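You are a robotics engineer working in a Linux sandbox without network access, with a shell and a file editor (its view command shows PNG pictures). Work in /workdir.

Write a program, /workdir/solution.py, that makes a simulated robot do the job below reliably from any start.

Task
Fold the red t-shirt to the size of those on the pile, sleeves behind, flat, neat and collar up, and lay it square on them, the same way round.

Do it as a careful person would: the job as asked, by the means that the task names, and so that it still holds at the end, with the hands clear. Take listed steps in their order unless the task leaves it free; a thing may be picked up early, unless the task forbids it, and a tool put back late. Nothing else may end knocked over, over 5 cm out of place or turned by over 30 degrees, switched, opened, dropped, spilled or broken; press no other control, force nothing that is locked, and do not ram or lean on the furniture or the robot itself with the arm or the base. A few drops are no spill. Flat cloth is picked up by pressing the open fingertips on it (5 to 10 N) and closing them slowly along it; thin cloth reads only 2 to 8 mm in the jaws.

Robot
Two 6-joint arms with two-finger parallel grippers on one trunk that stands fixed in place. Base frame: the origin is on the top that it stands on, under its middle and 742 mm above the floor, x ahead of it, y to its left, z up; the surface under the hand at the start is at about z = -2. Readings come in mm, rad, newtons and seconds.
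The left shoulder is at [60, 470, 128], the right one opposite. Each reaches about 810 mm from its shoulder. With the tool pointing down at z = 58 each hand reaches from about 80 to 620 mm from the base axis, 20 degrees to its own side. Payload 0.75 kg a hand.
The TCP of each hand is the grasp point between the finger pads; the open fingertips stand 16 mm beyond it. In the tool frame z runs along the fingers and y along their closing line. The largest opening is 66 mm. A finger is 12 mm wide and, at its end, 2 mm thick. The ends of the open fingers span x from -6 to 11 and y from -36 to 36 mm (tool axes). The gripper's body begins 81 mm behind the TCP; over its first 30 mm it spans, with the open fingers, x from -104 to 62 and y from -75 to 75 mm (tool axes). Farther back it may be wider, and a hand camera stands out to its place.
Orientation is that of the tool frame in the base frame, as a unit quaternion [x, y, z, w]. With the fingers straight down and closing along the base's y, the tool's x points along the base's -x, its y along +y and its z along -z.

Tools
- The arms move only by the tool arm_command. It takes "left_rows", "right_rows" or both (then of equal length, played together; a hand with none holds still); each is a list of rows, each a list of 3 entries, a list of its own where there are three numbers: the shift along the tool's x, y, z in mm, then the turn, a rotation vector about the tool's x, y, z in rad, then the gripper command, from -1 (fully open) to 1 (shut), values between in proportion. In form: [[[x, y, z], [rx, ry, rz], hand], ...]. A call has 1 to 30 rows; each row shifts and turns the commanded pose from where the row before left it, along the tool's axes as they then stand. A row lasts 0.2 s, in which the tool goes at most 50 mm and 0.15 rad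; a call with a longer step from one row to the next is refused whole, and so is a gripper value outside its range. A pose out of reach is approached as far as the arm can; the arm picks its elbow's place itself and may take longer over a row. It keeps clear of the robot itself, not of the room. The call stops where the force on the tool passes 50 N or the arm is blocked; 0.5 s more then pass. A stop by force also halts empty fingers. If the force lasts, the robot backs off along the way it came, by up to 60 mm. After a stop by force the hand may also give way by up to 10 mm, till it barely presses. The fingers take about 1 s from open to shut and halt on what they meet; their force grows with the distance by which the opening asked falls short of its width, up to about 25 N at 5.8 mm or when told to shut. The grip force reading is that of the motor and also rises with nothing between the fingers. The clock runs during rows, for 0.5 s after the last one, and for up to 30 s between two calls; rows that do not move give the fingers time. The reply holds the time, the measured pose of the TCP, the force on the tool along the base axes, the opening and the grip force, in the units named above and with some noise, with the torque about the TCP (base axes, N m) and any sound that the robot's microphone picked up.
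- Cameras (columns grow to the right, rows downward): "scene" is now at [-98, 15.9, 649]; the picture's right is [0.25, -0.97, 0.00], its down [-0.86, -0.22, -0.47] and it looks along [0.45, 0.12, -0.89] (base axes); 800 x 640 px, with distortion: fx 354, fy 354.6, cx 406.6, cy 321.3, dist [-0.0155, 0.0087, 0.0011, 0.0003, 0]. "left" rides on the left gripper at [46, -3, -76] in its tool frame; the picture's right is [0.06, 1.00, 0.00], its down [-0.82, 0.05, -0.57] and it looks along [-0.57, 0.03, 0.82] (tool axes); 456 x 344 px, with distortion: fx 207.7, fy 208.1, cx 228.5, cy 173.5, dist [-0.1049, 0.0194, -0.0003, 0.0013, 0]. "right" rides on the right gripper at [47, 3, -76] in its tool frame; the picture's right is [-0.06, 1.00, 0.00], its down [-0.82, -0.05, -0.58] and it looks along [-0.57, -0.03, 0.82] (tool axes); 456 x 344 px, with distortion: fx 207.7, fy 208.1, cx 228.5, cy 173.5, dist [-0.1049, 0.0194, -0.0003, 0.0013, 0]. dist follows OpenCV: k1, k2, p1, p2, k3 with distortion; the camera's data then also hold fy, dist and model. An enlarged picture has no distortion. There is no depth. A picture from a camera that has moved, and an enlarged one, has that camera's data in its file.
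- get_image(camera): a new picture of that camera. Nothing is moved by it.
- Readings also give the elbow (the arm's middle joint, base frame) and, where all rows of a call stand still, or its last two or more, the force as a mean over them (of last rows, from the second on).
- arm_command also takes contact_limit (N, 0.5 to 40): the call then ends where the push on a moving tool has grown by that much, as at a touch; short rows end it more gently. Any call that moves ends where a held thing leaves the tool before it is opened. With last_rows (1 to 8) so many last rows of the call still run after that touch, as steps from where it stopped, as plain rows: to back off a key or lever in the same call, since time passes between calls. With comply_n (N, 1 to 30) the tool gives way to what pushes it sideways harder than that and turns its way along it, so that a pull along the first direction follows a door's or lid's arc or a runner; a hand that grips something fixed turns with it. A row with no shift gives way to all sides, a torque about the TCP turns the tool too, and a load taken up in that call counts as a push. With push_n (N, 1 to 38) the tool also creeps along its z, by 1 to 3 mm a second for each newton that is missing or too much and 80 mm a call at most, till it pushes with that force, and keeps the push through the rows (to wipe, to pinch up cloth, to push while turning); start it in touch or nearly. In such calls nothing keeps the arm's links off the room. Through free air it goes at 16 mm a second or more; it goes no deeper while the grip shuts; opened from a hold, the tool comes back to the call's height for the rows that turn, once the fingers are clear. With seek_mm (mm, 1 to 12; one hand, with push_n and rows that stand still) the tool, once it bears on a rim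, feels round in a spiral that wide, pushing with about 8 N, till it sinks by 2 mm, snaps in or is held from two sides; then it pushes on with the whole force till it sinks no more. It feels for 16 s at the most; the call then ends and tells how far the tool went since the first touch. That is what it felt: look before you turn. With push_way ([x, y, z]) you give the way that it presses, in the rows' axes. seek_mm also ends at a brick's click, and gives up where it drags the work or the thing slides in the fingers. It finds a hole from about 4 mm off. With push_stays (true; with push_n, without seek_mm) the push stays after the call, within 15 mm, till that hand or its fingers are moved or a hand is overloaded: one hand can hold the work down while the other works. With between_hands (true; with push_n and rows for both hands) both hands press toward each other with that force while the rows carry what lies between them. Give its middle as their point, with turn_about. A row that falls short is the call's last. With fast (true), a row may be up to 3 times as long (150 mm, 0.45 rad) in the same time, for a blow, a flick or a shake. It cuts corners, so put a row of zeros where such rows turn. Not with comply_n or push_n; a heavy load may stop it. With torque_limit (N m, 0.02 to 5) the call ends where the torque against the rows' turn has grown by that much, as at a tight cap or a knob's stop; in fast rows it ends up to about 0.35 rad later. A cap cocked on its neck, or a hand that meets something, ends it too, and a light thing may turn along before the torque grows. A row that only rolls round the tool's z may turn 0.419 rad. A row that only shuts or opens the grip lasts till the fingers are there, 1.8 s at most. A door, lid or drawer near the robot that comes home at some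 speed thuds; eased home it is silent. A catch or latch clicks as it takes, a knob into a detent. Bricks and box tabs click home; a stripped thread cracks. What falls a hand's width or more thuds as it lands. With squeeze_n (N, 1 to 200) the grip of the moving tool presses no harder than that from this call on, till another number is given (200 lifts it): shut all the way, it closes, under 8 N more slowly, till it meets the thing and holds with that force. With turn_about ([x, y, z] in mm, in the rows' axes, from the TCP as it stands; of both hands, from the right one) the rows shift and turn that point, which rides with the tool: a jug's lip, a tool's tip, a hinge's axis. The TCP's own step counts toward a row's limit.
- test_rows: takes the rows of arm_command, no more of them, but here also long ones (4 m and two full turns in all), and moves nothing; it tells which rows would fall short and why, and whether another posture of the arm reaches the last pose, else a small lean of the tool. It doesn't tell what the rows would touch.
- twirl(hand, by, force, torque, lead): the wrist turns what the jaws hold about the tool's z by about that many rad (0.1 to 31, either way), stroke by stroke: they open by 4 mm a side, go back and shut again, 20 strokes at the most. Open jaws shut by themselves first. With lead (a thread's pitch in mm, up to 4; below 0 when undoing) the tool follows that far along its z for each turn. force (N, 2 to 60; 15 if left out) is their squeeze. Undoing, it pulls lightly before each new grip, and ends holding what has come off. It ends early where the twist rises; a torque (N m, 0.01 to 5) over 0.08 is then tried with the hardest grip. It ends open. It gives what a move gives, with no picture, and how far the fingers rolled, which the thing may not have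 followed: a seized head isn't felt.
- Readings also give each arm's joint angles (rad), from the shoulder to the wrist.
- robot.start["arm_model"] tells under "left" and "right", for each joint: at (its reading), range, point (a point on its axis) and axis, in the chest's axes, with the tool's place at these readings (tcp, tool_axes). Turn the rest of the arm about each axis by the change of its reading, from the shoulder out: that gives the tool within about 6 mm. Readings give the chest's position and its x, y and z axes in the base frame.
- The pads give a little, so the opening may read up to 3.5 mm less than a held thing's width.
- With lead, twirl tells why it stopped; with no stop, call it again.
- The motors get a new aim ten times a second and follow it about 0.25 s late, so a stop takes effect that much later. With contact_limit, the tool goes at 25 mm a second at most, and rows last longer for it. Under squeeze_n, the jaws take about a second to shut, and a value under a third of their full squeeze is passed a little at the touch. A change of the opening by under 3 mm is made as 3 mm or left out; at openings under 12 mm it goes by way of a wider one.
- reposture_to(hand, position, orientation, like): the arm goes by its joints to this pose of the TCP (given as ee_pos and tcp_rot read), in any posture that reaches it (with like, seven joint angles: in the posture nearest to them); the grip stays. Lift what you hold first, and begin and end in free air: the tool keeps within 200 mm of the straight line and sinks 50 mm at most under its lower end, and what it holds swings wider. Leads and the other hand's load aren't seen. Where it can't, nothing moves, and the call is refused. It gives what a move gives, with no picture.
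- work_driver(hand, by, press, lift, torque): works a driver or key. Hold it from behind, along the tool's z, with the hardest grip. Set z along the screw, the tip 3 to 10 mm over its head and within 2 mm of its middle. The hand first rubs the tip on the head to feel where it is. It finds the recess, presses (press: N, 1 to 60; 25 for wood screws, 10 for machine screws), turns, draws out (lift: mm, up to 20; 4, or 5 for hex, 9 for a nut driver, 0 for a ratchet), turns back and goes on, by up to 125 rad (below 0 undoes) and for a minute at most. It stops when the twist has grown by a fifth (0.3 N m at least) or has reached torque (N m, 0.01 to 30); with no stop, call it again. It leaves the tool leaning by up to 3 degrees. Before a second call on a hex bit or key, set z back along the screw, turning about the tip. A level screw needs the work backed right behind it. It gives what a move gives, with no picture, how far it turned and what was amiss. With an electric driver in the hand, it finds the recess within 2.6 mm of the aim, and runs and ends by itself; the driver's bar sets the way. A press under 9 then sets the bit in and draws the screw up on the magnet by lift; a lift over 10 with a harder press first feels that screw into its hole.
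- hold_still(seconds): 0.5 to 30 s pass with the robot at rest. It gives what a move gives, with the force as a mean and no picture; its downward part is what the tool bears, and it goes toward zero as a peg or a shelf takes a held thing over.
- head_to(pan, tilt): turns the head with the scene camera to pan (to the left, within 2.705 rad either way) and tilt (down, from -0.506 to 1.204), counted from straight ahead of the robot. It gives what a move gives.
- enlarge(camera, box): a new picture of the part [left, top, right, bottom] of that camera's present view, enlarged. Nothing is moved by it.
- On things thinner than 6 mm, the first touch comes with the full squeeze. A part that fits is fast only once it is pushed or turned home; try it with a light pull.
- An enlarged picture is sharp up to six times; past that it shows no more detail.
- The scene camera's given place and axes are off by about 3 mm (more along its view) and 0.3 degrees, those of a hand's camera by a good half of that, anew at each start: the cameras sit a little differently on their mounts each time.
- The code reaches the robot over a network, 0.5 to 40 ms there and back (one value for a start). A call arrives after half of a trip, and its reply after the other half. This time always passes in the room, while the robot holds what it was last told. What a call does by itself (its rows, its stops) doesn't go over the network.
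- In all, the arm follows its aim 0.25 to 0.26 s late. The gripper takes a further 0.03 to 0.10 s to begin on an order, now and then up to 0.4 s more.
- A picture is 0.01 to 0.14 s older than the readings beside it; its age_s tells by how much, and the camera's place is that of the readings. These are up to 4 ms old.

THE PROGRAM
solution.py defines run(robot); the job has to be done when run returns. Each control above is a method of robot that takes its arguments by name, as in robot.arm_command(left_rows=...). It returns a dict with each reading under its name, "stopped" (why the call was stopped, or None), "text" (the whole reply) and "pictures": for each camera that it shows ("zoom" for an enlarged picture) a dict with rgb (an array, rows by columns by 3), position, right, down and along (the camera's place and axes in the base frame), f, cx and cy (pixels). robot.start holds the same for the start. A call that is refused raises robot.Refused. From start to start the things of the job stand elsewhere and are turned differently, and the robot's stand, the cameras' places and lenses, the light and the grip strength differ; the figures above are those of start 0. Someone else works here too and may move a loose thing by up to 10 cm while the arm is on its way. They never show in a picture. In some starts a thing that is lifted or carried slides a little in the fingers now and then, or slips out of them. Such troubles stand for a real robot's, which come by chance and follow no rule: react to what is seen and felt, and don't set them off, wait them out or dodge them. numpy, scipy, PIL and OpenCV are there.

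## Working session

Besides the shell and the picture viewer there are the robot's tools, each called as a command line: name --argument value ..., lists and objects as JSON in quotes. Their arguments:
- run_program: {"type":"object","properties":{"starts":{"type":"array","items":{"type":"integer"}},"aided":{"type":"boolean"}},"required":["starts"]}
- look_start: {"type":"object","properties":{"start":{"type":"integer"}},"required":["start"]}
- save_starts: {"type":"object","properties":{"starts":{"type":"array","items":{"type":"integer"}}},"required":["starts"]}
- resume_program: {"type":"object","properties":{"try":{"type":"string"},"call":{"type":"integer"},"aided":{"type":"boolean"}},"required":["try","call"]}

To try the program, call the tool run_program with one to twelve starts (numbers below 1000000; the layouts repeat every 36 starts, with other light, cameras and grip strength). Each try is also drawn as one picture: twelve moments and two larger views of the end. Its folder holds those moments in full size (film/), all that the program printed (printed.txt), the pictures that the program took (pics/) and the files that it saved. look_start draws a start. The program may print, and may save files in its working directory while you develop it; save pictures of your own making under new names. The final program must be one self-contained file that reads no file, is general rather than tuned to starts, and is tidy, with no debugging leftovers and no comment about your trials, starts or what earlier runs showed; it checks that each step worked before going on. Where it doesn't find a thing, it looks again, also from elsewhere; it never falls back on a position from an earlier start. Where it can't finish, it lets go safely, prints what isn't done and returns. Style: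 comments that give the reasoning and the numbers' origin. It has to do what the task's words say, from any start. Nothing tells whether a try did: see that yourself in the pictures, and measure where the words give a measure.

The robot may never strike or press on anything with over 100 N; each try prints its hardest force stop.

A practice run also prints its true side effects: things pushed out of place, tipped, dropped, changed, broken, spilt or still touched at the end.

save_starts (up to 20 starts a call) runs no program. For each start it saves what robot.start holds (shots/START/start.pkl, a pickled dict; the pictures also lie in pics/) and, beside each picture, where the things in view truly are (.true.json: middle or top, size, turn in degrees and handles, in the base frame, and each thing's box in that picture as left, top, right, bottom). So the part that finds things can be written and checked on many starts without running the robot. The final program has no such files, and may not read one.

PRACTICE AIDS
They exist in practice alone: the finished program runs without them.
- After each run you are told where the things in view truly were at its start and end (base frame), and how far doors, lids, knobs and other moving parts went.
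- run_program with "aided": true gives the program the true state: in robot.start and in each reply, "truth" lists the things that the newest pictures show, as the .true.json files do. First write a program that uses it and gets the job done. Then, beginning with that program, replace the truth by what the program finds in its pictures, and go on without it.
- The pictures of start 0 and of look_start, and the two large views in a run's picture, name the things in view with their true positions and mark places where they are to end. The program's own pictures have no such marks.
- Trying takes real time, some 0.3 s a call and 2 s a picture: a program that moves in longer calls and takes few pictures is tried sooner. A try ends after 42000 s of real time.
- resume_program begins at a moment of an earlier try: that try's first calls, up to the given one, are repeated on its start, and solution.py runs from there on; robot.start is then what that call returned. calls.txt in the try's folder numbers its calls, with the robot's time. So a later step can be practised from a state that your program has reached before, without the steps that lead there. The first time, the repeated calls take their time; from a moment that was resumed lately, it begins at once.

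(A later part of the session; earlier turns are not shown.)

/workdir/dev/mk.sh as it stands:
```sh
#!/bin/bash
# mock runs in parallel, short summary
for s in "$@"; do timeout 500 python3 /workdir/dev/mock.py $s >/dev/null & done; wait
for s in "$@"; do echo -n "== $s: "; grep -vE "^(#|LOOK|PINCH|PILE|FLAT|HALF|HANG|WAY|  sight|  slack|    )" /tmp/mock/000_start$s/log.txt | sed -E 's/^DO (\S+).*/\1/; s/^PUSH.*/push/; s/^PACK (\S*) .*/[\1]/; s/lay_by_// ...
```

```bash
cd /workdir && sed -n 1,380p src/d_job.py
```

```text
# ------------------------------------------------------------------ room on the table

FAR_LIMIT = 615             # the room's wall may stand just beyond this x
ROBOT_FEET = np.concatenate([grid(-50 - 50j, 50 + 50j, 10).ravel(),         # the camera's mast
                             grid(-100 + 360j, 170 + 600j, 10).ravel(),     # the arms' base plates
                             grid(-100 - 600j, 170 - 360j, 10).ravel()])


# The shirt is laid on the pile by both hands. Here both reach all of the pile, each from a good side.
BERTH = Frame(275 - 230j, turn(-0.5))
WORKPLACE = Frame(225 + 200j, turn(-0.8))
MID_TABLE = 330 + 90j


def crowding(obstacles, places, margin=25):
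    """How badly `places` come within `margin` of the obstacles (a cKDTree)."""
    gap = obstacles.query(xy(places), distance_upper_bound=margin)[0]
    return np.sum((1 - np.minimum(gap, margin) / margin) ** 2)


def choose_workplace(obstacles):
    """Where to lay the halved shirt: the frame in the middle of its fold, pointing to its collar.

    It lies aslant, left of the pile's berth, so that the right hand still reaches its left shoulder.
    """
    shape = mirrored(np.array([-30 + 190j, 115 + 230j, 215 + 160j]), 10)

    def cost(frame):
        return (30 * crowding(obstacles, frame.at(shape), 20) + abs(frame.origin - WORKPLACE.origin)
                + 200 * abs(np.angle(frame.axis / WORKPLACE.axis)))

    return min((Frame(WORKPLACE.origin + shift, WORKPLACE.axis * turn(angle))
                for shift in grid(-30 - 40j, 30 + 0j, 10).ravel() for angle in (-0.1, 0, 0.1)), key=cost)


def choose_bed(obstacles):
    """Where to lay the shirt out flat: the frame in the middle of its hem, pointing to its collar."""
    shape = mirrored(np.array([-20 + 190j, 40 + 190j, 60 + 160j, 250 + 160j, 330 + 215j, 430 + 150j]), 10)

    def cost(frame):
        return (30 * crowding(obstacles, frame.at(shape), 30) + 0.5 * abs(frame.origin - (140 + 120j))
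                + 100 * abs(np.angle(frame.axis) + 0.1))

    beds = [Frame(origin, turn(angle)) for origin in grid(140 + 60j, 160 + 180j, 10).ravel()
            for angle in np.arange(-0.3, 0.11, 0.1)]
    return min((bed for bed in beds if abs(bed.at(-155j) - MAST) > 135), key=cost)


def choose_landing(obstacles, span):
    """Where to end a lay of the half-open shirt: the frame between two hands `span` apart."""
    shape = mirrored(np.array([35 + 1j * (span / 2 + 45), -50 + 1j * (span / 2 + 45), -130 + 180j, -320 + 165j]), 10)

    def cost(frame):
        return (30 * crowding(obstacles, frame.at(shape), 30) + abs(frame.origin.real - 520)
                + 0.3 * abs(frame.origin.imag - 120) + 150 * abs(np.angle(frame.axis)))

    return min((Frame(origin, turn(angle)) for origin in grid(440 - 40j, 530 + 200j, 10).ravel()
                for angle in np.arange(-0.3, 0.31, 0.1)), key=cost)


# ------------------------------------------------------------------ sliding the pile

FRICTION_RADIUS = 76        # the mean distance of the pile's underside from its middle


def near(frame, goal, distance, angle):
    return abs(frame.origin - goal.origin) < distance and abs(np.angle(frame.axis / goal.axis)) < angle


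class Push:
    """Pushes that take a box from one frame to another along an arc. The frames may hold arrays.

    The box stays against both fingertips if the line of its friction on the table passes between them.
    """

    def __init__(self, box, start, goal):
        self.box, self.start = box, start
        self.angle = np.angle(goal.axis / start.axis)
        self.way = start.own(goal.origin) * turn(-self.angle / 2) / np.sinc(self.angle / 2 / np.pi) + 1e-6
        self.inward = turn(np.round(np.angle(self.way) * 2 / np.pi) * np.pi / 2)
        corner = complex(box.length, box.width) / 2 / self.inward
        self.depth, breadth = np.abs(corner.real), np.abs(corner.imag)
        slant = np.angle(self.way / self.inward)
        line = -FRICTION_RADIUS ** 2 * self.angle / dot(self.way, self.inward) - self.depth * np.tan(slant)
        self.offset = np.clip(line, 52 - breadth, breadth - 52)        # both fingers well within the side
        travel = np.abs(self.way + 1j * self.angle * self.inward * (1j * self.offset - self.depth))
        self.cost = np.where((np.abs(slant) < 0.6) & (np.abs(line) < breadth - 35),
                             150 + travel + 400 * slant ** 2 + 0.02 * line ** 2, np.inf)

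    def poses(self, obstacles, leans):
        """The right hand's way, or None if something is in it. The hand leans, so that only its tips touch."""
        parts = np.linspace(0, 1, 7)
        frames = [Frame(self.start.at(part * self.way * np.sinc(angle / 2 / np.pi) * turn(angle / 2)),
                        self.start.axis * turn(angle)) for part, angle in zip(parts, parts * self.angle)]
        # The tips come down 30 mm from the pile, which gives by about 12 mm before it slides.
        stations = [(frames[0], 30)] + [(frame, -12) for frame in frames] + [(frames[-1], 20)]
        tips = np.array([frame.at(self.inward * complex(-self.depth - gap, self.offset)) for frame, gap in stations])
        ways = np.array([frame.axis * self.inward for frame, _ in stations])
        met = [crowding(obstacles, self.box._replace(frame=frame).filled(), 10) for frame in frames[::2]]
        if max(met) > met[0] or crowding(obstacles, np.r_[tips + 36j * ways, tips - 36j * ways], 15):
            return None
        for lean, facing in product(leans, (1, -1)):
            poses = [Pose(tip, TABLE_Z, orientation(facing * way, lean * way), FULL_OPENING)
                     for tip, way in zip(tips, ways)]
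            if all(reachable("right", pose) and has_room("right", pose) for pose in poses):
                wrist_flips = np.abs(np.diff([joints("right", pose) for pose in poses], axis=0)).max() > 1
                if not wrist_flips:
                    return poses
        return None


def plan_slide(box, goal, leeway, obstacles):
    """The hand's way for the first of the one or two pushes that take a box to `goal`, or None."""
    shifts, angles = np.array(list(product(np.r_[0, leeway * turn(np.arange(6) * np.pi / 3)], (-0.1, 0, 0.1)))).T
    ends = Frame(goal.origin + shifts, goal.axis * turn(angles.real))
    amiss = 2 * np.abs(shifts) + 200 * np.abs(angles)
    places = (box.frame.origin + goal.origin) / 2 + grid(-160 - 160j, 160 + 160j, 20).ravel()
    axes = box.frame.axis * (goal.axis / box.frame.axis) ** np.linspace(0, 1, 5)
    stops = Frame(*np.array([*zip(*ends), *product(places, axes)]).T)
    onward = Push(box, Frame(stops.origin[:, None], stops.axis[:, None]), ends).cost
    np.fill_diagonal(onward, 0)     # the first stops are the ends themselves
    onward += amiss
    costs = Push(box, box.frame, stops).cost + onward.min(axis=1)
    for leans, i in product([(0.55, 0.45, 0.35), (0.2, 0.1)], np.argsort(costs)[:np.isfinite(costs).sum()]):
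        k = onward[i].argmin()
        stop, end = Frame(stops.origin[i], stops.axis[i]), Frame(ends.origin[k], ends.axis[k])
        poses = Push(box, box.frame, stop).poses(obstacles, leans)
        if poses and (i == k or Push(box, stop, end).poses(obstacles, leans)):
            return poses
    return None


# ------------------------------------------------------------------ the job

GAZES = [(0.15, 0.95), (-0.35, 0.95), (0.6, 0.95), (0.0, 1.2)]      # the first takes in the whole top
HANG_Z = 470                # the shirt, 430 long, hangs free from here
MOST_LAYS, MOST_HALVINGS, MOST_STACKINGS, MOST_ATTEMPTS = 10, 3, 7, 5


def trail(pull):
    """(ahead of the fold's place, above the table, tilt of the hands) for laying the shirt down halved.

    Going on while still high drags the hem's half straight before the other one comes down on it. Tilting the
    hands lets it hang lower. Each brings the hem about 18 mm farther out, and each is one unit of `pull`.
    """
    drag, tilt = min(pull, 1), 0.45 * max(pull - 1, 0)
    return [(260 + 60 * drag, 280, tilt), (260 + 55 * drag, 240 - 35 * drag, tilt), (205 - 15 * drag, 190, tilt),
            (120, 105 - 15 * drag, 0.7 * tilt), (0, 10, 0)]


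class Zigzag(namedtuple("Zigzag", "along aside angle width sweep")):
    """The hands' way for laying the hanging halved shirt on the pile, relative to that.

    Going right and down, they drag the right sleeve and side onto the pile. Where they turn back, the right fold
    forms. Going left they lay the front over it, and the short left side is drawn under as it meets the pile.
    The hanging shirt bends toward its cross fold, so the hands come in from `sweep` nearer the collar's end.
    """

    def frame(self, pile):
        return pile.frame.carry(Frame(complex(self.along, self.aside), turn(self.angle)))

    def stations(self):
        """(place, height above the pile, tilt of the hands)"""
        left = 0.5j * self.width
        return [(self.sweep + 160j, 345, 0), (0.3 * self.sweep + 4j - left, self.width + 5, 0.3),
                (0.15 * self.sweep + 9j - left, self.width - 55, 0.5), (-33j, 55, 0.7), (40j, 36, 0.7), (left - 13j, 24, 0.7)]

    def amended(self, packet):
        """The way that best undoes the overhangs which this one gave. Part of them is chance, so not in full."""
        effects = np.array([OUTWARD.real, OUTWARD.imag, 70 * dot(1j * ENDWARD, OUTWARD), np.abs(OUTWARD.imag) / 2,
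                            (0, 0.1, 0, -0.06, -0.26, 0, 0, 0)])
        weighted = effects / np.array([9, 6, 4, 5, 5, 7, 4, 4]) ** 2        # each gauge's scatter
        stiffness = np.diag(1 / np.array([20, 20, 0.06, 20, 40]) ** 2)      # how far each is likely to be off
        # Moving the right fold by a few mm brings the collar nearer to the middle.
        wanted = np.clip(2 - packet.aside / 3, 0, 5) * np.abs(OUTWARD.imag)
        change = np.linalg.solve(weighted @ effects.T + stiffness, weighted @ (wanted - packet.overhangs))
        return Zigzag(*np.clip(self + 0.8 * change, (-50, -40, -0.2, 155, -40), (50, 40, 0.2, 205, 100)))


class Job:
    def __init__(self, robot):
        self.robot = robot
        self.arms = Arms(robot)
        self.gaze = None
        self.pile = None        # where the pile was last known to be
        self.top = None         # the red shirt's box, while it lies on the pile and hides it
        self.home = None        # where the pile stood before it was slid
        self.floor = TABLE_Z    # the table's height as last felt
        self.obstacles = self.taken = cKDTree(xy(ROBOT_FEET))
        self.tried = []         # where the hands last laid the hanging shirt down, or failed to get hold of it

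    # ---- looking

    def picture(self, camera):
        return Picture(self.robot.get_image(camera=camera)["pictures"][camera])

    def close_up(self, overview, places, height):
        pixels = overview.pixels(xyz(places, TABLE_Z + height))
        size = overview.red.shape[::-1]
        box = np.r_[np.maximum(pixels.min(axis=0) - 20, 0), np.minimum(pixels.max(axis=0) + 20, size)]
        return Picture(self.robot.enlarge(camera="scene", box=box.astype(int).tolist())["pictures"]["zoom"])

    def search(self, name, find):
        """Look round till `find` finds its thing in a picture. Returns both."""
        for gaze in GAZES:
            if gaze != self.gaze:
                self.robot.head_to(pan=gaze[0], tilt=gaze[1])
                self.gaze = gaze
            picture = self.picture("scene")
            found = find(picture)
            if found is not None:
                return picture, found
        raise Failed(f"{name} is nowhere to be seen")

    def see_shirt(self, height=3):
        """The shirt's outline, taking its edge to lie `height` above the table, and the picture it is from."""
        overview, rough = self.search("the red t-shirt", lambda picture: picture.shirt(height))
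        picture = self.close_up(overview, rough.points, height)
        return picture.shirt(height) or rough, picture

    def see_pile(self, turned=1):
        """Under the red shirt the pile is followed by that; `turned` is about how far it has been turned since."""
        if self.top:
            before = self.top.frame
            self.top = fit_box(self.see_shirt(PACKET_HEIGHT)[0], before.axis * turned)
            self.pile = self.pile._replace(frame=self.top.frame.carry(before.relative(self.pile.frame)))
        else:
            about = self.pile and self.pile.frame.axis * turned
            overview, rough = self.search("the pile", lambda picture: find_pile(picture, about))
            self.pile = find_pile(self.close_up(overview, rough.filled(30), PILE_HEIGHT), about) or rough
        return self.pile

    def survey(self):
        """Note what stands on the table, or is to stand there."""
        picture, pile = self.search("the pile", find_pile)
        self.obstacles = cKDTree(xy(np.r_[pile.filled(12), find_tub(picture), ROBOT_FEET]))
        self.taken = cKDTree(np.r_[self.obstacles.data, xy(pile._replace(frame=BERTH).filled(12))])

    def park(self, hands=HANDS, aside=470):
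        """Take the hands out of the camera's view of the table."""
        ways = {}
        for hand in hands:
            now, place = self.arms.aim[hand], complex(250, SIDE[hand] * aside)
            facing = turn(-np.clip(joints(hand, now)[5], -EASY_ROLL, EASY_ROLL))
            ways[hand] = self.arms.swing(hand, carrying(hand, place, 230, facing, now.opening))
        self.arms.move(ways)
        for hand in hands:
            self.arms.settle(hand)

    # ---- pinching

    def view(self, hand):
        return self.picture(hand), self.arms.read(hand)

    def pinch(self, grips, outline):
        """Pinch the shirt's edge with one hand or both. Returns where the fingers have closed, as the scene camera sees it."""
        arms, poses, self.tried = self.arms, plan_pinch(grips), []
        if poses is None:
            raise Failed("the shirt's edge is out of reach")
        arms.approach({hand: looking(hand, pose) for hand, pose in poses.items()}, 0)
        views = {hand: self.view(hand) for hand in grips}
        shifts = {hand: hand_error([views[hand]], outline, grip.place) for hand, grip in grips.items()}
        if None in shifts.values():
            raise Failed("the shirt no longer lies as it was seen")
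        empty = list(grips)
        for deeper in (0, 4, 8):
            goals = {hand: poses[hand].moved(shifts[hand] - deeper * grips[hand].outward, 20 + outline.height,
                                             opening=grips[hand].opening + 2 * deeper) for hand in empty}
            arms.move({hand: [goal] for hand, goal in goals.items()})
            arms.touch_down(empty)
            arms.move({hand: [arms.pressed(hand).moved(up=-deeper / 3)] for hand in empty})
            self.correct({hand: goal.place - shifts[hand] for hand, goal in goals.items()}, grips, outline, views, shifts)
            arms.shut({hand: -grips[hand].scoop * grips[hand].outward for hand in empty})
            empty = [hand for hand in empty if not arms.holds(hand)]
            if not empty:
                return {hand: arms.read(hand).place - shifts[hand] for hand in grips}
            arms.move({hand: [goals[hand].moved(opening=0), goals[hand]] for hand in empty})
        self.tried = [grip.place for grip in grips.values()]
        raise Failed("the fingers did not get hold of the cloth")

    def correct(self, wanted, grips, outline, views, shifts):
        """With the fingertips down their height is certain: look again, and set them down anew if they are off."""
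        arms = self.arms
        for _ in range(2):
            ways = {}
            for hand, place in wanted.items():
                now, aim = arms.read(hand), arms.aim[hand]
                floor = now.lowest - (not grips[hand].dip) * outline.height / 3
                shift = hand_error([views[hand], self.view(hand)], outline, grips[hand].place, floor)
                shifts[hand] = shifts[hand] if shift is None else shift
                error = place + shifts[hand] - now.place
                own = error / grips[hand].outward
                if abs(own.real) > 4 or abs(own.imag) > 6:
                    lifted = aim._replace(z=now.z + 20 + outline.height)
                    ways[hand] = [lifted, lifted.moved(error), aim.moved(error)]
            if not ways:
                return
            arms.move(ways, step=[46, 10, 14])
            wanted = {hand: wanted[hand] for hand in ways}

    def release(self, hands, wipe=None, opening=26):
        """Open, stroke the pinched edge flat in the direction `wipe`, and draw back."""
        ways = {}
        for hand in hands:
            opened = self.arms.aim[hand].moved(opening=opening)
            wiped = opened.moved(wipe[hand] if wipe else 0)
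            ways[hand] = [opened, wiped, withdrawn(hand, wiped, 80)]
        self.arms.move(ways, step=[20, 14, 40])

    def let_go(self):
        """After a mishap: lay what is still held on the table, trailing it so that it stays spread; clear the hands."""
        arms = self.arms
        holding = [hand for hand in HANDS if arms.holds(hand) and arms.read(hand).z > TABLE_Z + 25]
        others = [hand for hand in HANDS if hand not in holding]
        if others:
            self.release(others, opening=36)
            self.park(others)
        if holding:
            held = {hand: arms.aim[hand] for hand in holding}
            middle = np.mean([pose.place for pose in held.values()])
            end = choose_landing(self.obstacles, 300)
            stations = ((middle, 250), (end.at(-250), HANG_Z), (end.at(-290), 340), (end.at(-20), TABLE_Z + 30))
            arms.move({hand: [easy_pose(hand, pose.place - middle + place, z, pose.facing) for place, z in stations]
                       for hand, pose in held.items()})
            self.release(holding, opening=36)
            self.park(holding)

    def recover(self):
        """Let go with care; if that fails too, just open the hands and raise them."""
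        for steps in ([self.let_go], [lambda: self.release(HANDS, opening=50), self.park], [self.park]):
            try:
                for step in steps:
                    step()
                return
            except Failed as trouble:
                print(f"While letting go: {trouble}.")

    # ---- spreading the shirt out

    def spread(self):
        """Lift the shirt and lay it down till it lies flat and face up, hem toward the robot.

        Hanging it by the cuffs brings out the hem, and hanging it by the hem the rest, so these take turns.
        """
        by_hem = False
        for count in range(MOST_LAYS):
            outline, picture = self.see_shirt()
            chest = find_chest(outline, picture)
            if find_flat(outline, chest, 10 + count):
                return
            self.survey()
            corners = find_hem_corners(outline, chest)
            grips = corners and share_out([corner_grip(corner, 7) for corner in corners])
            in_vain = grips and by_hem and self.just_tried(corners)
            face_down = not chest and outline.area > 0.85 * FLAT_AREA
            by_hem = grips and plan_pinch(grips) and (face_down or not in_vain)
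            try:
                if not by_hem:
                    self.lay_by_corners(picture.shirt(7) or outline, chest)
                elif in_vain:
                    self.turn_over(grips, outline)
                else:
                    self.lay_by_hem(grips, outline)
            except Failed as trouble:
                print(f"Trying again: {trouble}.")
                self.let_go()
        raise Failed("the shirt would not lie flat")

    def just_tried(self, corners):
        return self.tried and all(np.abs(np.array(self.tried) - corner[0]).min() < 70 for corner in corners)

    def lay_by_corners(self, outline, chest):
        """Hanging from both cuffs, the shirt falls open. They lie to either side of the chest; where
        that doesn't show, try what may be the hem, or else two corners far apart, which bring out the others."""
        def worth(pair):
            (a, _, bend_a), (b, _, bend_b) = pair
            if self.just_tried(pair):
                return 0
```

```bash
cd /workdir && sed -n 381,760p src/d_job.py
```

```text
            if chest:
                return abs(chest.own(a).imag - chest.own(b).imag) + 0.4 * sum(min(chest.own(c).real, 0) for c in (a, b))
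            hem = min(bend_a, bend_b) > 0.9 and could_be_hem(outline, a, b)
            return abs(a - b) + 40 * (min(bend_a, 1.6) + min(bend_b, 1.6)) + 250 * hem

        def free(grips):
            outer_fingers = np.array([grip.place + 20 * grip.outward for grip in grips.values()])
            return not crowding(self.obstacles, outer_fingers, 12) and plan_pinch(grips)

        choices = [share_out([corner_grip(corner) for corner in pair])
                   for pair in sorted(combinations(outline.corners(), 2), key=worth, reverse=True)]
        astray = MID_TABLE - outline.points.mean()
        if not any(map(free, choices[:1])) and abs(astray) > 100:
            leading = sorted(outline.corners(), key=lambda corner: -dot(corner[0], unit(astray)) - 30 * corner[2])
            for corner, hand in product(leading, HANDS):
                if free({hand: corner_grip(corner)}):
                    return self.drag(hand, corner_grip(corner), outline, 110 * unit(astray))
        grips = next(filter(free, choices), None)
        if grips is None:
            raise Failed("no two corners of the shirt are in reach")
        self.pinch(grips, outline)
        hanger = self.hang(choose_landing(self.obstacles, 400), 470)
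        hanger.lay(choose_landing(self.obstacles, hanger.span))
        self.tried = hanger.places()
        self.release(HANDS, opening=36)
        self.park()

    def drag(self, hand, grip, outline, by):
        """Draw the shirt over the table by one corner."""
        self.pinch({hand: grip}, outline)
        now = self.arms.aim[hand]
        self.arms.move({hand: [carrying(hand, now.place + shift, TABLE_Z + 30, now.facing) for shift in (0, by)]}, step=30)
        self.release([hand], opening=40)
        self.park([hand])

    def lay_by_hem(self, grips, outline):
        """Hanging from its hem corners the shirt is a plain sheet, and is laid down as one."""
        self.pinch(grips, outline)
        bed = choose_bed(self.taken)
        hanger = self.hang(bed, 2 * HEM.imag - 10)
        hanger.go([(bed.along(ahead), z) for ahead, z in ((435, HANG_Z), (430, 425), (210, 195), (10, TABLE_Z + 10))])
        self.tried = hanger.places()
        self.release(HANDS, wipe={hand: bed.ahead * (-8 + 8j * SIDE[hand]) for hand in HANDS}, opening=32)
        self.park()

    def turn_over(self, grips, outline):
        """The shirt lies face down. Turn it by over a quarter, so that each hand can take the other hem corner."""
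        self.pinch(grips, outline)
        hanger, end = Hanger(self.arms, EASY_ROLL), Frame(MID_TABLE - 20 - 80j, turn(1.8))
        hanger.lift(Frame(end.at(100), turn(0.6)))
        hanger.go([(Frame(end.at(100), turn(1.2)), 380), (end.along(80), 100), (end, TABLE_Z + 12)])
        left, right = hanger.places()
        self.release(HANDS, opening=32)
        self.park()
        outline = self.see_shirt()[0]
        self.lay_by_hem({hand: corner_grip(min(outline.corners(), key=lambda corner: abs(corner[0] - place)))
                         for hand, place in zip(HANDS, (right, left))}, outline)

    def hang(self, end, widest):
        """Lift the pinched shirt clear of the table and draw its top edge straight."""
        hanger = Hanger(self.arms, EASY_ROLL)
        above = Frame(270 + 1j * end.origin.imag, 1)
        hanger.lift(above)
        for _ in range(5):
            slack = self.slack()
            if slack < 4 or hanger.span >= widest:
                break
            hanger.span = min(hanger.span + min(slack, 110), widest)
            hanger.go([(above, HANG_Z)], step=25)
        return hanger

    def slack(self):
        """How much longer the sagging top edge of the hanging shirt is than the way between the hands."""
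        left, right = (self.arms.read(hand) for hand in HANDS)
        span, parts, drops = abs(right.place - left.place), np.linspace(0.15, 0.85, 15), np.arange(0, 220, 3)
        picture = self.picture("scene")
        places = left.place + parts * (right.place - left.place)
        cloth = picture.sample(picture.red | picture.yellow, places[:, None], (left.z + right.z) / 2 - TABLE_Z - drops)
        sag = drops[cloth.argmax(axis=1)]
        return np.sort(np.hypot(parts * span, sag) + np.hypot((1 - parts) * span, sag))[-2] - span

    # ---- folding

    def halve(self):
        """Lift the shirt at its sides, half way up, and lay it down toward the robot: the hem goes under the collar."""
        outline, picture = self.see_shirt()
        waist = find_flat(outline, find_chest(outline, picture), 25)
        if waist is None:
            raise Failed("the shirt no longer lies flat")
        grips = {}
        for hand in HANDS:
            across = 1j * SIDE[hand] * waist.ahead
            grips[hand] = Grip(outline.edge(waist.origin + HEM.imag * across, across) - 5 * across, across, 30, 0.2,
                               waist.ahead)
        self.pinch(grips, outline)
        goal = choose_workplace(self.taken)
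        hanger = Hanger(self.arms, FULL_ROLL)
        hanger.go([(hanger.start, 150)], step=35)
        hanger.span = max(hanger.span, 2 * HEM.imag - 36)
        rise, pull = [(hanger.start, 280)], 1
        for count in range(MOST_HALVINGS):
            hanger.go(rise + [(goal.along(ahead), TABLE_Z + z, tilt) for ahead, z, tilt in trail(pull)], step=35)
            miss = find_halved(*self.see_shirt(6), goal).lead - LEAD
            if abs(miss) < 8 + 3 * count or (miss > 0 and pull == 0):
                break
            # The fold gets slacker with each lay, which adds about 4 mm.
            rise, pull = [(goal.along(110), 120), (goal.along(230), 260)], np.clip(pull - (miss + 4) / 18, 0, 3)
        self.release(HANDS, wipe={hand: 10j * SIDE[hand] * goal.ahead for hand in HANDS}, opening=30)
        self.park()
        return goal

    def lift_halved(self, laid):
        """Lift the halved shirt by both ends of the line of its left side fold, with all its layers.
        Returns the hanger, and how far the shirt's middle is from the hanger's, toward the cross fold."""
        outline, picture = self.see_shirt(6)
        half = find_halved(outline, picture, laid)
        if abs(half.lead - LEAD) > 18:
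            raise Failed("the hem did not come to lie at the shoulders")
        ahead = half.frame.ahead
        inner, outer = half.shoulder + np.sort((0, half.lead))
        opening = min(44 + 1.5 * abs(outer - inner), FULL_OPENING)
        fold = outline.edge(half.frame.at(1j * (CREASE - 6)), -ahead)
        place = outer + 10 - opening / 2
        held = self.pinch({"left": Grip(fold + 4 * ahead, -ahead, 34, 0.2, -1j * ahead, 0.12, 6),
                           "right": Grip(half.frame.at(place), ahead, opening, 0.2, 1j * ahead, 7 / opening,
                                         1.15 * (place - inner + 19).real)}, outline)
        self.floor = self.arms.read("left").lowest - 4      # the pinched cloth is under the fingertips
        hanger = Tenter(self.arms, FULL_ROLL)
        hanger.span += 15       # what the pinches have gathered
        hanger.go([(hanger.start.along(-back), z, 0, inward)
                   for back, z, inward in ((5, 45, 0.6), (30, 120, 1), (110, 260, 1), (170, 395, 1))], step=35)
        return hanger, half.frame.own((held["left"] + held["right"]) / 2).real - half.collar.real / 2

    def stack(self, hanger, middle, strictness):
        """Lay the hanging shirt on the pile with both sides under it. Measure it before letting go,
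        and if it is off, lift it again and lay it with that allowed for."""
        way = Zigzag(middle + 14, 0, 0, self.pile.width + 5, 20)
        for count in range(MOST_STACKINGS):
            pile = self.see_pile()
            if not near(pile.frame, BERTH, 45, 0.4):
                fault = "the pile has been moved"
                break
            frame = way.frame(pile)
            self.cross_pile(hanger, frame, way.stations(), 30)
            packet = judge_packet(*self.see_shirt(PACKET_HEIGHT), pile, hanger.places())
            fault = max(packet.faults, key=packet.faults.get)
            if packet.faults[fault] < strictness + 0.05 * count:
                self.top = packet.box
                self.release(HANDS, wipe={hand: -14 * SIDE[hand] * frame.ahead for hand in HANDS}, opening=18)
                self.park(aside=560)
                return
            self.cross_pile(hanger, frame, [(20j, 120, 0.5), (0j, 240, 0.2), (70j, 370, 0), (270j, 370, 0)], 46)
            if packet.faults[fault] > 3:
                break       # a layer is not in the pinch and hangs out
            way = way.amended(packet)
        hanger.go([(hanger.start.along(-back), TABLE_Z + z, 0, inward)
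                   for back, z, inward in ((230, 330, 1), (130, 190, 0.6), (0, 25, 0))])
        self.release(HANDS, opening=36)
        raise Failed(f"the shirt would not lie neatly: {fault}")

    def cross_pile(self, hanger, frame, stations, step):
        for place, height, tilt in stations:
            eased = 0.96 if height < 30 else 1      # a taut crease would spring back when it is let go
            hanger.go([(frame.carry(Frame(place, eased * 1j)), self.floor + PILE_HEIGHT + height, -tilt)], step)
            hanger.make_up_for_sag()

    def pat(self):
        """Press the folds down with the open fingertips, so that they don't stand hollow."""
        frame, z = self.top.frame, self.floor + PILE_HEIGHT
        spots = frame.at(np.array([85 + 50j, 10 + 45j, -65 + 45j, -70 - 45j, 10 - 45j, 85 - 25j]))
        way = [carrying("right", spot, z + up, frame.ahead, 40) for spot in spots for up in (65, 10, 10, 65)]
        self.arms.approach({"right": way[0]})
        self.arms.move({"right": way}, step=35)
        self.park(["right"], 560)

    def inspect(self, strictness):
        """With the hands clear, check the shirt on the pile against the task's measures."""
        self.top, _, _, faults = judge_packet(*self.see_shirt(PACKET_HEIGHT), self.pile)
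        fault = max(faults, key=faults.get)
        if faults[fault] > strictness:
            raise Failed(f"the shirt is on the pile, but {fault}")

    def take_off(self):
        """If the shirt lies on the pile, pinch it on top, near the collar's end, and lay it on the table again."""
        arms, outline, spots = self.arms, self.see_shirt(PACKET_HEIGHT)[0], self.pile.filled(-25)
        spots = spots[outline.covers(spots) & (outline.distance(spots) > 30)]
        if len(spots):
            spot = spots[np.abs(spots - self.pile.frame.at(45)).argmin()]
            facing = unit(spot - SHOULDER["right"])
            arms.approach({"right": carrying("right", spot, TABLE_Z + PACKET_HEIGHT + 40, facing, 44)})
            arms.touch_down(["right"], TABLE_Z + PILE_HEIGHT + 6)
            arms.shut({"right": 0})
            if not arms.holds("right"):
                raise Failed("the shirt lies badly on the pile and the fingers did not get hold of it")
            self.top = None
            self.let_go()
        self.top = None

    # ---- sliding the pile

    def slide_pile(self, goal):
        """Push the pile to `goal`, looking after each push. Tells whether it has come near enough."""
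        pile = self.see_pile()
        for count in range(6):
            if near(pile.frame, goal, 20 + 3 * count, 0.18):        # short pushes only dent the soft pile
                break
            in_way = ROBOT_FEET if self.top else np.r_[ROBOT_FEET, self.see_shirt()[0].filled()]
            poses = plan_slide(pile, goal, 12, cKDTree(xy(in_way)))
            if poses is None:
                break
            self.arms.move({"right": self.arms.swing("right", withdrawn("right", poses[0], 155))})
            turned = 1
            if self.pile_unmoved():
                self.home = self.home or pile.frame
                turned = self.shove(poses)
            self.park(["right"], 600)
            pile = self.see_pile(turned)
        return near(pile.frame, goal, 36, 0.3)

    def pile_unmoved(self):
        """Whether none of the pile's top shows beside where it was last seen."""
        picture, box = self.picture("scene"), self.top or self.pile
        around = box.filled(120)
        around = around[box.beyond(around).max(axis=1) > 22]
        colour, height = (picture.red, PACKET_HEIGHT) if self.top else (picture.green, PILE_HEIGHT - 10)
        return picture.sample(colour, around, height).sum() < 12

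    def shove(self, poses):
        """Push with the right hand's open fingertips, just clear of the table, along `poses`. Returns its turn."""
        arms = self.arms
        arms.move({"right": [poses[0].moved(up=25)]})
        try:
            arms.touch_down(["right"])
            z = np.clip(arms.read("right").z, TABLE_Z + 1, TABLE_Z + 9) + 9
        except Failed:
            z = TABLE_Z + 12        # over the table's edge; its height is known well enough without
        try:
            arms.move({"right": [pose._replace(z=z) for pose in [arms.aim["right"], *poses[1:]]]}, step=20)
        except Failed as trouble:
            print(f"A push ended early: {trouble}.")
        arms.move({"right": [withdrawn("right", arms.aim["right"], 150)]})
        return arms.aim["right"].facing / poses[0].facing

    def return_pile(self):
        if self.home and not self.slide_pile(self.home):
            raise Failed("the pile is not back in its place")

    # ---- all of it

    def attempt(self, strictness):
        self.park(aside=600)
        if self.pile:
            self.take_off()
        at_berth = self.slide_pile(BERTH)       # at first the crumpled shirt may be in the way
        self.spread()
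        if not (at_berth and self.pile_unmoved() or self.slide_pile(BERTH)):
            raise Failed("the pile cannot be brought within reach of both hands")
        self.survey()
        self.stack(*self.lift_halved(self.halve()), strictness)
        self.pat()
        self.inspect(max(1, strictness + 0.2))


def corner_grip(corner, bite=10):
    place, outward = corner[:2]
    return Grip(place - bite * outward, outward, 18 + 2 * bite, 0.7)


def share_out(grips):
    """Of two grips, the one farther left goes to the left hand."""
    return dict(zip(HANDS, sorted(grips, key=lambda grip: -grip.place.imag)))


def easy_pose(hand, place, z, facing):
    """The carrying pose that comes as near to `facing` as it can with little roll of the wrist."""
    away = unit(place - SHOULDER[hand])
    return carrying(hand, place, z, away * turn(np.clip(np.angle(facing / away), -EASY_ROLL, EASY_ROLL)))


class Hanger:
    """Both hands carrying the cloth as one rigid bar. They turn with it, till their wrists have rolled by `most_roll`."""

    def __init__(self, arms, most_roll):
        self.arms, self.most_roll = arms, most_roll
        left, right = self.places()
        self.span = abs(left - right)
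        self.start = Frame((left + right) / 2, -1j * unit(left - right))
        self.pinched = dict(arms.aim)
        self.sag = dict.fromkeys(HANDS, 0)

    def places(self):
        return [self.arms.read(hand).place for hand in HANDS]

    def place(self, hand, frame):
        return frame.at(0.5j * SIDE[hand] * self.span)

    def facing(self, hand, frame):
        pinched = self.pinched[hand]
        before, away = (unit(place - SHOULDER[hand]) for place in (pinched.place, self.place(hand, frame)))
        roll = np.angle([pinched.facing / before, frame.axis / self.start.axis, before / away]).sum()
        return away * turn(np.clip(roll, -self.most_roll, self.most_roll))

    def poses(self, frame, z, tilt=0):
        return carrying_both([self.place(hand, frame) for hand in HANDS], [z + self.sag[hand] for hand in HANDS],
                             [self.facing(hand, frame) for hand in HANDS], tilt * frame.axis)

    def make_up_for_sag(self):
        """Aim as much higher as the soft arms now hang below their aim."""
        self.sag = {hand: self.arms.aim[hand].z - self.arms.read(hand).z for hand in HANDS}

    def go(self, stations, step=46):
        poses = [self.poses(*station) for station in stations]
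        self.arms.move(dict(zip(HANDS, zip(*poses))), step=step)
        if not all(self.arms.holds(hand) for hand in HANDS):
            raise Failed("the cloth slipped out of the fingers")

    def lift(self, above):
        """Straight up at first, so that nothing is dragged; then up to the full height."""
        slackened = Frame(self.start.origin, 0.95 * self.start.axis)
        half_way = Frame((self.start.origin + above.origin) / 2, unit(self.start.axis + above.axis))
        self.go([(slackened, 130), (half_way, 320), (above, HANG_Z)])

    def lay(self, end):
        """Go forward a little faster than down: the cloth then lays itself out under the hands."""
        run = next(back for back in range(470, -1, -10)
                   if all(self.place(hand, end.along(-back)).real > 85
                          and abs(self.place(hand, end.along(-back)) - SHOULDER[hand]) > 145 for hand in HANDS))
        self.go([(Frame(end.at(-part * run), end.axis), 10 + part * 385) for part in np.linspace(1, 0, 7)])


class Tenter(Hanger):
    """Both hands holding the ends of a crease taut.

    A pinch from above turns the cloth's edge up. So the hands lean toward each other, which unbends it.
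    """

    def poses(self, frame, z, tilt=0, inward=1):
        turned = Rotation.from_rotvec([0, 0, np.angle(frame.axis / self.start.axis)]).as_matrix()
        return [nearest_reachable(hand, Pose(
            self.place(hand, frame), z + self.sag[hand],
            leaning(tilt * frame.axis) @ leaning(-1j * SIDE[hand] * 1.1 * inward * frame.axis) @ turned @ self.pinched[hand].rot,
            0)) for hand in HANDS]


def run(robot):
    job = Job(robot)

    def carry_out(step, *arguments):
        """Returns what went wrong, if anything; the hands are then emptied and taken clear."""
        try:
            return step(*arguments)
        except Failed as trouble:
            job.recover()
            return trouble

    for count in range(MOST_ATTEMPTS):
        # At first only a lay well within the measures will do, as the camera is a few millimetres unsure.
        trouble = carry_out(job.attempt, 0.62 + 0.06 * count)
        if not trouble:
            break
        print(f"Attempt {count + 1} failed: {trouble}.")
    undone = [trouble, carry_out(job.return_pile) and carry_out(job.return_pile)]
    if not any(undone):
        undone.append(carry_out(job.inspect, 1.2))
    for trouble in filter(None, undone):
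        print(f"Not done: {trouble}.")
    if not any(undone):
        print("The red t-shirt lies folded on the pile.")
```

```bash
cd /workdir && cat src/z_dev.py && cat exp/common.py exp/e14.py && cat mk.sh && cat dev/t_final.py && cat /tmp/t5.py; ls runs | tail -40
```

```text
# ================= DEV ONLY =================
import os, sys, time, pickle, traceback
from PIL import Image
START = int(os.getcwd().split('start')[-1]) if 'start' in os.getcwd() else -1
T0 = time.time(); D = {'n': 0, 'truth': [], 'raw': None, 'view': None, 'h': 0}
def c2(z): return f"({z.real:.0f},{z.imag:.0f})"
class Spy:
    def __init__(s, rb): s.rb = rb; s.start = rb.start; s.Refused = rb.Refused; s.calls = 0
    def __getattr__(s, name):
        f = getattr(s.rb, name)
        def g(**kw):
            r = f(**kw); s.calls += 1
            if r.get('pictures'):
                D['raw'] = list(r['pictures'].values())[0]
                if kw.get('camera') == 'scene': D['truth'] = r.get('truth') or []
            if name == 'arm_command':
                st = [x.name for x in traceback.extract_stack()[:-1] if x.name not in ('move', 'play', 'g', 'w')][-2:]
                hs = [h for h in HANDS if h + '_rows' in kw]
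                ex = [l.replace('approached as far as the arm can', '')[:170] for l in r['text'].split('\n') if 'reach' in l or 'sound' in l or 'short' in l]
                sp = (r['stopped'] or '').replace('the force on the tool changed by as much as was asked', 'touch').split(';')[0]
                print(f"#{s.calls} [{time.time()-T0:.0f} {r['time']:.1f}] {'/'.join(st)} n{len(kw[hs[0]+'_rows'])}", *[f"| {h[0]} {np.round(np.array(r[h+'_ee_pos'])+16*Rotation.from_quat(r[h+'_tcp_rot']).as_matrix()[:,2]).astype(int)} F{np.round(r[h+'_contact_force']).astype(int)} o{r[h+'_opening']}" for h in hs], sp, ex or '')
            return r
        return g
def topv(raw, x0, x1, y0, y1, z, s=1.):
    p = Picture(raw); X, Y = np.meshgrid(np.arange(x1, x0, -s), np.arange(y1, y0, -s), indexing='ij')
    P = (np.stack([X, Y, np.full(X.shape, z)], -1) - p.position) @ p.axes.T; x, y = P[..., 0] / P[..., 2], P[..., 1] / P[..., 2]
    r2 = x * x + y * y; k = 1 + p.distortion[0] * r2 + p.distortion[1] * r2 * r2
    return cv2.remap(raw['rgb'], (p.lens[0, 0] * x * k + p.lens[0, 2]).astype(np.float32), (p.lens[1, 1] * y * k + p.lens[1, 2]).astype(np.float32), cv2.INTER_LINEAR)
def wrap(cls, name):
    def deco(fn):
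        old = getattr(cls, name)
        def w(*a, **k): return fn(old, *a, **k)
        setattr(cls, name, w); return fn
    return deco
def red_truth(): return next((t for t in D['truth'] if t['name'] == 'red t-shirt'), None)
@wrap(Job, 'see_shirt')
def _(old, s, height=3):
    o, p = old(s, height); D['n'] += 1; t = red_truth(); n = f"t{D['n']:02d}"
    pickle.dump((D['raw'], t, D['truth']), open(n + '.pkl', 'wb'))
    lo = complex(o.points.real.min(), o.points.imag.min()); hi = complex(o.points.real.max(), o.points.imag.max()); m = (lo + hi) / 2
    R = 300 if max((hi - lo).real, (hi - lo).imag) > 310 else 175; sc = R / 250
    x1, y1 = m.real + R, m.imag + R; tv = topv(D['raw'], x1 - 2 * R + .01, x1, y1 - 2 * R + .01, y1, TABLE_Z + height, sc).copy()
    P = lambda z: (int((y1 - z.imag) / sc), int((x1 - z.real) / sc))
    for x in range(0, 700, 100): cv2.putText(tv, f'-{x}', (0, P(x + 0j)[1] + 4), 0, .4, (0, 160, 255))
    for y in range(-700, 700, 100): cv2.putText(tv, f'|{y}', (P(y * 1j)[0] - 2, 495), 0, .4, (0, 160, 255))
    if t and 'own_corners' in t:
        for i, c in enumerate(t['own_corners'] + [t['neck']]): q = P(complex(*c[:2])); cv2.circle(tv, q, 3, (0, 0, 255), -1); cv2.putText(tv, str(i), q, 0, .5, (0, 0, 255))
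    D['view'] = (n, tv, P); Image.fromarray(tv).save(n + '.png')
    print('LOOK', n, f'call {s.robot.calls} area {o.area/1000:.0f}', t and {k: (np.array(v).astype(int).tolist() if k != 'lies_open' else v) for k, v in t.items() if k not in ('name', 'box', 'corners')})
    return o, p
@wrap(Job, 'pinch')
def _(old, s, grips, outline, *a, **k):
    n, tv, P = D['view']; poses = plan_pinch(grips)
    for h, g in grips.items():
        cv2.line(tv, P(g.place - g.outward * g.opening / 2), P(g.place + g.outward * g.opening / 2), (0, 255, 0) if h == 'left' else (0, 255, 255), 2)
        print('PINCH', h, c2(g.place), f'out {np.degrees(np.angle(g.outward)):.0f}', poses and f'facing {np.degrees(np.angle(poses[h].facing)):.0f} lean {poses[h].lean:.2f}')
    Image.fromarray(tv).save(n + '.png')
    return old(s, grips, outline, *a, **k)
@wrap(Job, 'view')
def _(old, s, hand):
    r = old(s, hand); r[0].raw = D['raw']; r[0].hand = hand; return r
_he = hand_error
def hand_error(views, outline, place, floor=None):
    box = {}
    def tr(f, e, a):
        if f.f_code.co_name == 'hand_error' and e == 'return': box.update(f.f_locals)
    sys.setprofile(tr); r = _he(views, outline, place, floor); sys.setprofile(None); D['h'] += 1; n = f"h{D['h']:02d}"
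    pickle.dump(([(v.raw, tuple(p)) for v, p in views], outline.points, outline.height, place, floor, red_truth()), open(n + '.pkl', 'wb'))
    if 'error' not in box: print('  sight', n, 'nothing'); return r
    e = box['error']; print('  sight', views[0][0].hand, n, r is not None and c2(r), f"z {e[2]:.0f} rot {np.round(e[3:] * 100).astype(int)} agree {box['agreeing']:.2f}")
    pic, pose = views[-1]; q = Picture(pic.raw); R = Rotation.from_rotvec(e[3:]); t = pose.point((0, 0, 0))
    q.position = t + e[:3] + R.apply(q.position - t); q.axes = R.apply(q.axes); im = pic.raw['rgb'].copy(); P3 = xyz(np.r_[outline.points[::2], place], TABLE_Z + outline.height)
    ok = ((P3 - q.position) @ q.axes[2]) > .5 * np.linalg.norm(P3 - q.position, axis=1)
    for k, px in enumerate(q.pixels(P3)):
        if ok[k]: cv2.circle(im, tuple(px.astype(int).tolist()), *((4, (0, 255, 0)) if k == len(P3) - 1 else (1, (0, 0, 255))), -1)
    Image.fromarray(im).save(n + '.png'); return r
@wrap(Job, 'slack')
def _(old, s):
    r = old(s); print(f"  slack {r:.0f} span {abs(s.arms.read('left').place-s.arms.read('right').place):.0f}"); return r
def own_truth(f):
    t = red_truth(); return t and [c2(f.own(complex(*q[:2]))) + f'{q[2]:.0f}' for q in t['own_corners'] + [t['neck']]]
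_ff = find_flat
def find_flat(o, chest, leeway):
    r = _ff(o, chest, leeway); hem = find_square_end(o, chest, 190)
    if hem: print('FLAT', bool(r), f'{abs(hem.axis):.2f} len {hem.own(o.points).real.max():.0f} free {free_length(o, hem):.0f}', chest and c2(hem.own(chest.origin)), own_truth(r or hem))
    return r
_jp = judge_packet
def judge_packet(o, p, pile, held=()):
    b, ov, aside, faults = r = _jp(o, p, pile, held); t = red_truth(); g = next((q for q in D['truth'] if 'green' in q['name']), None); D['ptop'] = ptop = D.get('ptop') or 32
    print('PACK', D.get('tag', ''), D['view'][0], c2(pile.frame.own(b.frame.origin)), f'{np.degrees(np.angle(b.frame.axis / pile.frame.axis)):.0f} {b.length:.0f}x{b.width:.0f} col {aside:.0f}', ov.round().astype(int).tolist(),
          ' '.join(f'{k}{v*100:.0f}' for k, v in zip('LWEABJSCV', faults.values())), t and f"| mean {t['centre'][2]-ptop:.0f} top {t['top_z']-ptop:.0f} " + ' '.join(own_truth(pile.frame)), g and 'green ' + c2(pile.frame.own(complex(*g['centre'][:2]))))
    G = pile.frame.at(grid(-150 - 130j, 149 + 129j, 1))[::-1, ::-1]; px = p.pixels(xyz(G, TABLE_Z + PACKET_HEIGHT)).astype(np.float32); im = cv2.remap(D['raw']['rgb'], px[..., 0], px[..., 1], 1).copy()
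    P = lambda q: (int(130 - pile.frame.own(q).imag), int(150 - pile.frame.own(q).real))
    for B, c in ((pile, (0, 160, 0)), (b, (0, 0, 255))): cv2.polylines(im, [np.array([P(q) for q in B.frame.at(np.add.outer((-B.length, B.length), (-1j * B.width, 1j * B.width)).ravel() / 2)[[0, 1, 3, 2]]])], True, c, 1)
    cv2.putText(im, D.get('tag', '') + f' {max(faults.values()):.2f}', (2, 295), 0, .5, (0, 0, 255)); Image.fromarray(im).save('p' + D['view'][0][1:] + '.png')
    pickle.dump(tuple(pile.frame) + tuple(pile[1:]), open('p' + D['view'][0][1:] + '.pkl', 'wb'))
    return r
@wrap(Job, 'inspect')
def _(old, s, k):
    D['tag'] = 'free'
    try: return old(s, k)
    finally: D['tag'] = ''
@wrap(Job, 'shove')
def _(old, s, p):
    print(f'PUSH {c2(p[0].place)}->{c2(p[-2].place)} f{np.degrees(np.angle(p[0].facing)):4.0f}>{np.degrees(np.angle(p[-1].facing)):4.0f} l{p[0].lean:.2f}'); return old(s, p)
for _n in ('lay_by_corners', 'lay_by_hem', 'turn_over', 'pat', 'drag', 'halve', 'take_off', 'return_pile'):
    @wrap(Job, _n)
    def _(old, s, *a, _n=_n):
        print('DO', _n, f'call {s.robot.calls} [{time.time()-T0:.0f}]')
        if time.time() - T0 > D.get('limit', 1e9) and _n != 'return_pile': raise TimeoutError
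        return old(s, *a)
_fh = find_halved
def find_halved(o, p, laid):
    r = _fh(o, p, laid)
    print('HALF', c2(laid.own(r.frame.origin)), f'{np.degrees(np.angle(r.frame.axis / laid.axis)):.0f}', own_truth(r.frame), 'collar', c2(r.collar), 'hem-sh', round(r.lead))
    return r
@wrap(Job, 'see_pile')
def _(old, s, *a):
    b = old(s, *a); g = next((q for q in D['truth'] if 'green' in q['name']), None)
    if g and not s.top: D['ptop'] = g['top_z']
    print('PILE', c2(b.frame.origin), f'{np.degrees(np.angle(b.frame.axis)):.0f} {b.length:.0f}x{b.width:.0f}', *[t['name'][7] + c2(complex(*t['centre'][:2])) for t in D['truth'] if 'folded' in t['name']]); return b
@wrap(Zigzag, 'frame')
def _(old, s, pile):
    print('WAY', [round(float(v), 2 if i == 2 else None) for i, v in enumerate(s)]); return old(s, pile)
_run = run
def run(robot):
    sys.stdout = open('log.txt', 'w', buffering=1)
    try: (globals().get('experiment') or _run)(Spy(robot))
    except Exception: traceback.print_exc(file=sys.stdout)
def snap(s, name, cam='scene'):
    s.picture(cam); im = Image.fromarray(D['raw']['rgb'])
    (im.crop((170, 20, 620, 416)) if cam == 'scene' else im).save(name + '.png')
def hang_log(s, hanger, name='g0'):
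    snap(s, name); l, r = hanger.places()
    print('HANG', f'span {hanger.span:.0f}/{abs(l-r):.0f}', [f'{c2(hanger.start.own(s.arms.read(h).place))}{s.arms.read(h).z:.0f} o{s.arms.read(h).opening}' for h in HANDS], own_truth(hanger.start))
def rel_log(s, tag='rel'):
    D['tag'] = tag; judge_packet(*s.see_shirt(PACKET_HEIGHT), s.pile); D['tag'] = ''
@wrap(Job, 'pinch')
def _(old, s, grips, outline):
    r = old(s, grips, outline)
    if any(g.dip for g in grips.values()):
        for h in grips: snap(s, 'k' + h[0], h)
    return r
def resumed_hang(robot, l0=.61, ax=-48):
    """Job and hanger for a moment at which the halved shirt hangs"""
    s = Job(robot)
    for h in HANDS: s.arms.aim[h] = s.arms.aim[h]._replace(opening=0)
    hg = Tenter(s.arms, FULL_ROLL); u = turn(np.radians(ax))
    hg.start = Frame(hg.start.at(170), 1j * u)
    for h, f, l, d in (('left', -1j * u, 0, .12), ('right', 1j * u, l0, .14)):
        hg.pinched[h] = s.arms.aim[h]._replace(rot=leaning(SIDE[h] * u * d) @ orientation(f, l * f))
    s.see_pile(); s.floor = -9
    return s, hg
def try_lay(s, hg, path, aim, tag, step=30, lift=True):
    frame = s.pile.frame.carry(aim); s.cross_pile(hg, frame, path, step); D['tag'] = tag
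    judge_packet(*s.see_shirt(PACKET_HEIGHT), s.pile, hg.places())
    if lift: s.cross_pile(hg, frame, [(20, 120, 0.5), (0, 240, 0.2), (70, 370, 0)], 46)
    return frame
D['limit'] = 3300
@wrap(Job, 'stack')
def _(old, s, hg, *a):
    hang_log(s, hg); old(s, hg, *a); D['limit'] = 1e9
@wrap(Job, 'pat')
def _(old, s):
    old(s); D['limit'] = 3300
#!/bin/bash
# mk.sh [exp file] : dev build ; mk.sh final : clean build
cd /workdir
if [ "$1" = final ]; then cat src/[a-y]_*.py > solution.py; else cat src/[a-y]_*.py src/z_dev.py $1 > solution.py; fi
python3 -m py_compile solution.py && wc -l solution.py
import glob, pickle, sys, re
exec(''.join(open(f).read() for f in sorted(glob.glob('src/[a-y]_*.py'))))
np.set_printoptions(precision=0,suppress=True,linewidth=200)
rows=[];dl=[]
for d in sorted(sum((glob.glob(f'runs/{r}_start*') for r in sys.argv[1].split(',')),[])):
    L=open(d+'/log.txt').read(); P=re.findall(r'PACK (\S*) t(\d+)',L)
    for (t0,n0),(t1,n1) in zip(P,P[1:]):
        if t0=='' and t1=='free':
            out=[]
            for n,held in((n0,[1e3]),(n1,())):
                raw,t,T=pickle.load(open(f'{d}/t{n}.pkl','rb')); q=pickle.load(open(f'{d}/p{n}.pkl','rb')); pile=Box(Frame(*q[:2]),*q[2:]); p=Picture(raw); o=p.shirt(PACKET_HEIGHT)
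                k=judge_packet(o,p,pile,held); F=k.box.frame; pl=o.filled(3); lem=pl[p.sample(p.yellow,pl,PACKET_HEIGHT+8)]
                mid=(k.overhangs[7]-k.overhangs[2])/2
                out.append(np.r_[k.overhangs,k.aside,pile.frame.own(complex(*t['neck'][:2])).imag-mid,F.own(lem.mean()).imag])
            print(d[5:].replace('start',''),out[1].round().astype(int),(out[1]-out[0]).round().astype(int)); rows.append(out[1]); dl.append(out[1]-out[0])
print('8 gauges, aside, true neck, lemon\nfree',np.mean(rows,0),np.std(rows,0)); print('delta',np.mean(dl,0),np.std(dl,0))
import glob,pickle,re
exec(''.join(open(f).read() for f in sorted(glob.glob('/workdir/src/[a-y]_*.py'))))
E=[]
for d in sorted(glob.glob('runs/04[456]_*')):
    L=open(d+'/log.txt').read()
    for n in re.findall(r'LOOK t(\d+).*\nHALF',L):
        raw,t=pickle.load(open(f'{d}/t{n}.pkl','rb'))[:2]; p=Picture(raw); o=p.shirt(6); h=find_halved(o,p,WORKPLACE); E.append(h.collar-h.frame.own(complex(*t['neck'][:2])))
E=np.array(E); print(len(E),np.percentile(E.real,[0,5,50,95,100]).round(),np.percentile(E.imag,[0,5,50,95,100]).round())
044_start7
044_start9
045_start1
045_start10
045_start11
045_start13
045_start14
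045_start2
045_start24
045_start28
045_start5
045_start6
045_start7
045_start9
046_start100
046_start101
046_start102
046_start103
046_start104
046_start105
046_start106
046_start107
046_start108
046_start109
046_start110
046_start111
047_start0
048_start104
053_start112
053_start113
053_start114
053_start115
053_start116
053_start117
053_start118
053_start119
053_start120
053_start121
053_start122
053_start123
```

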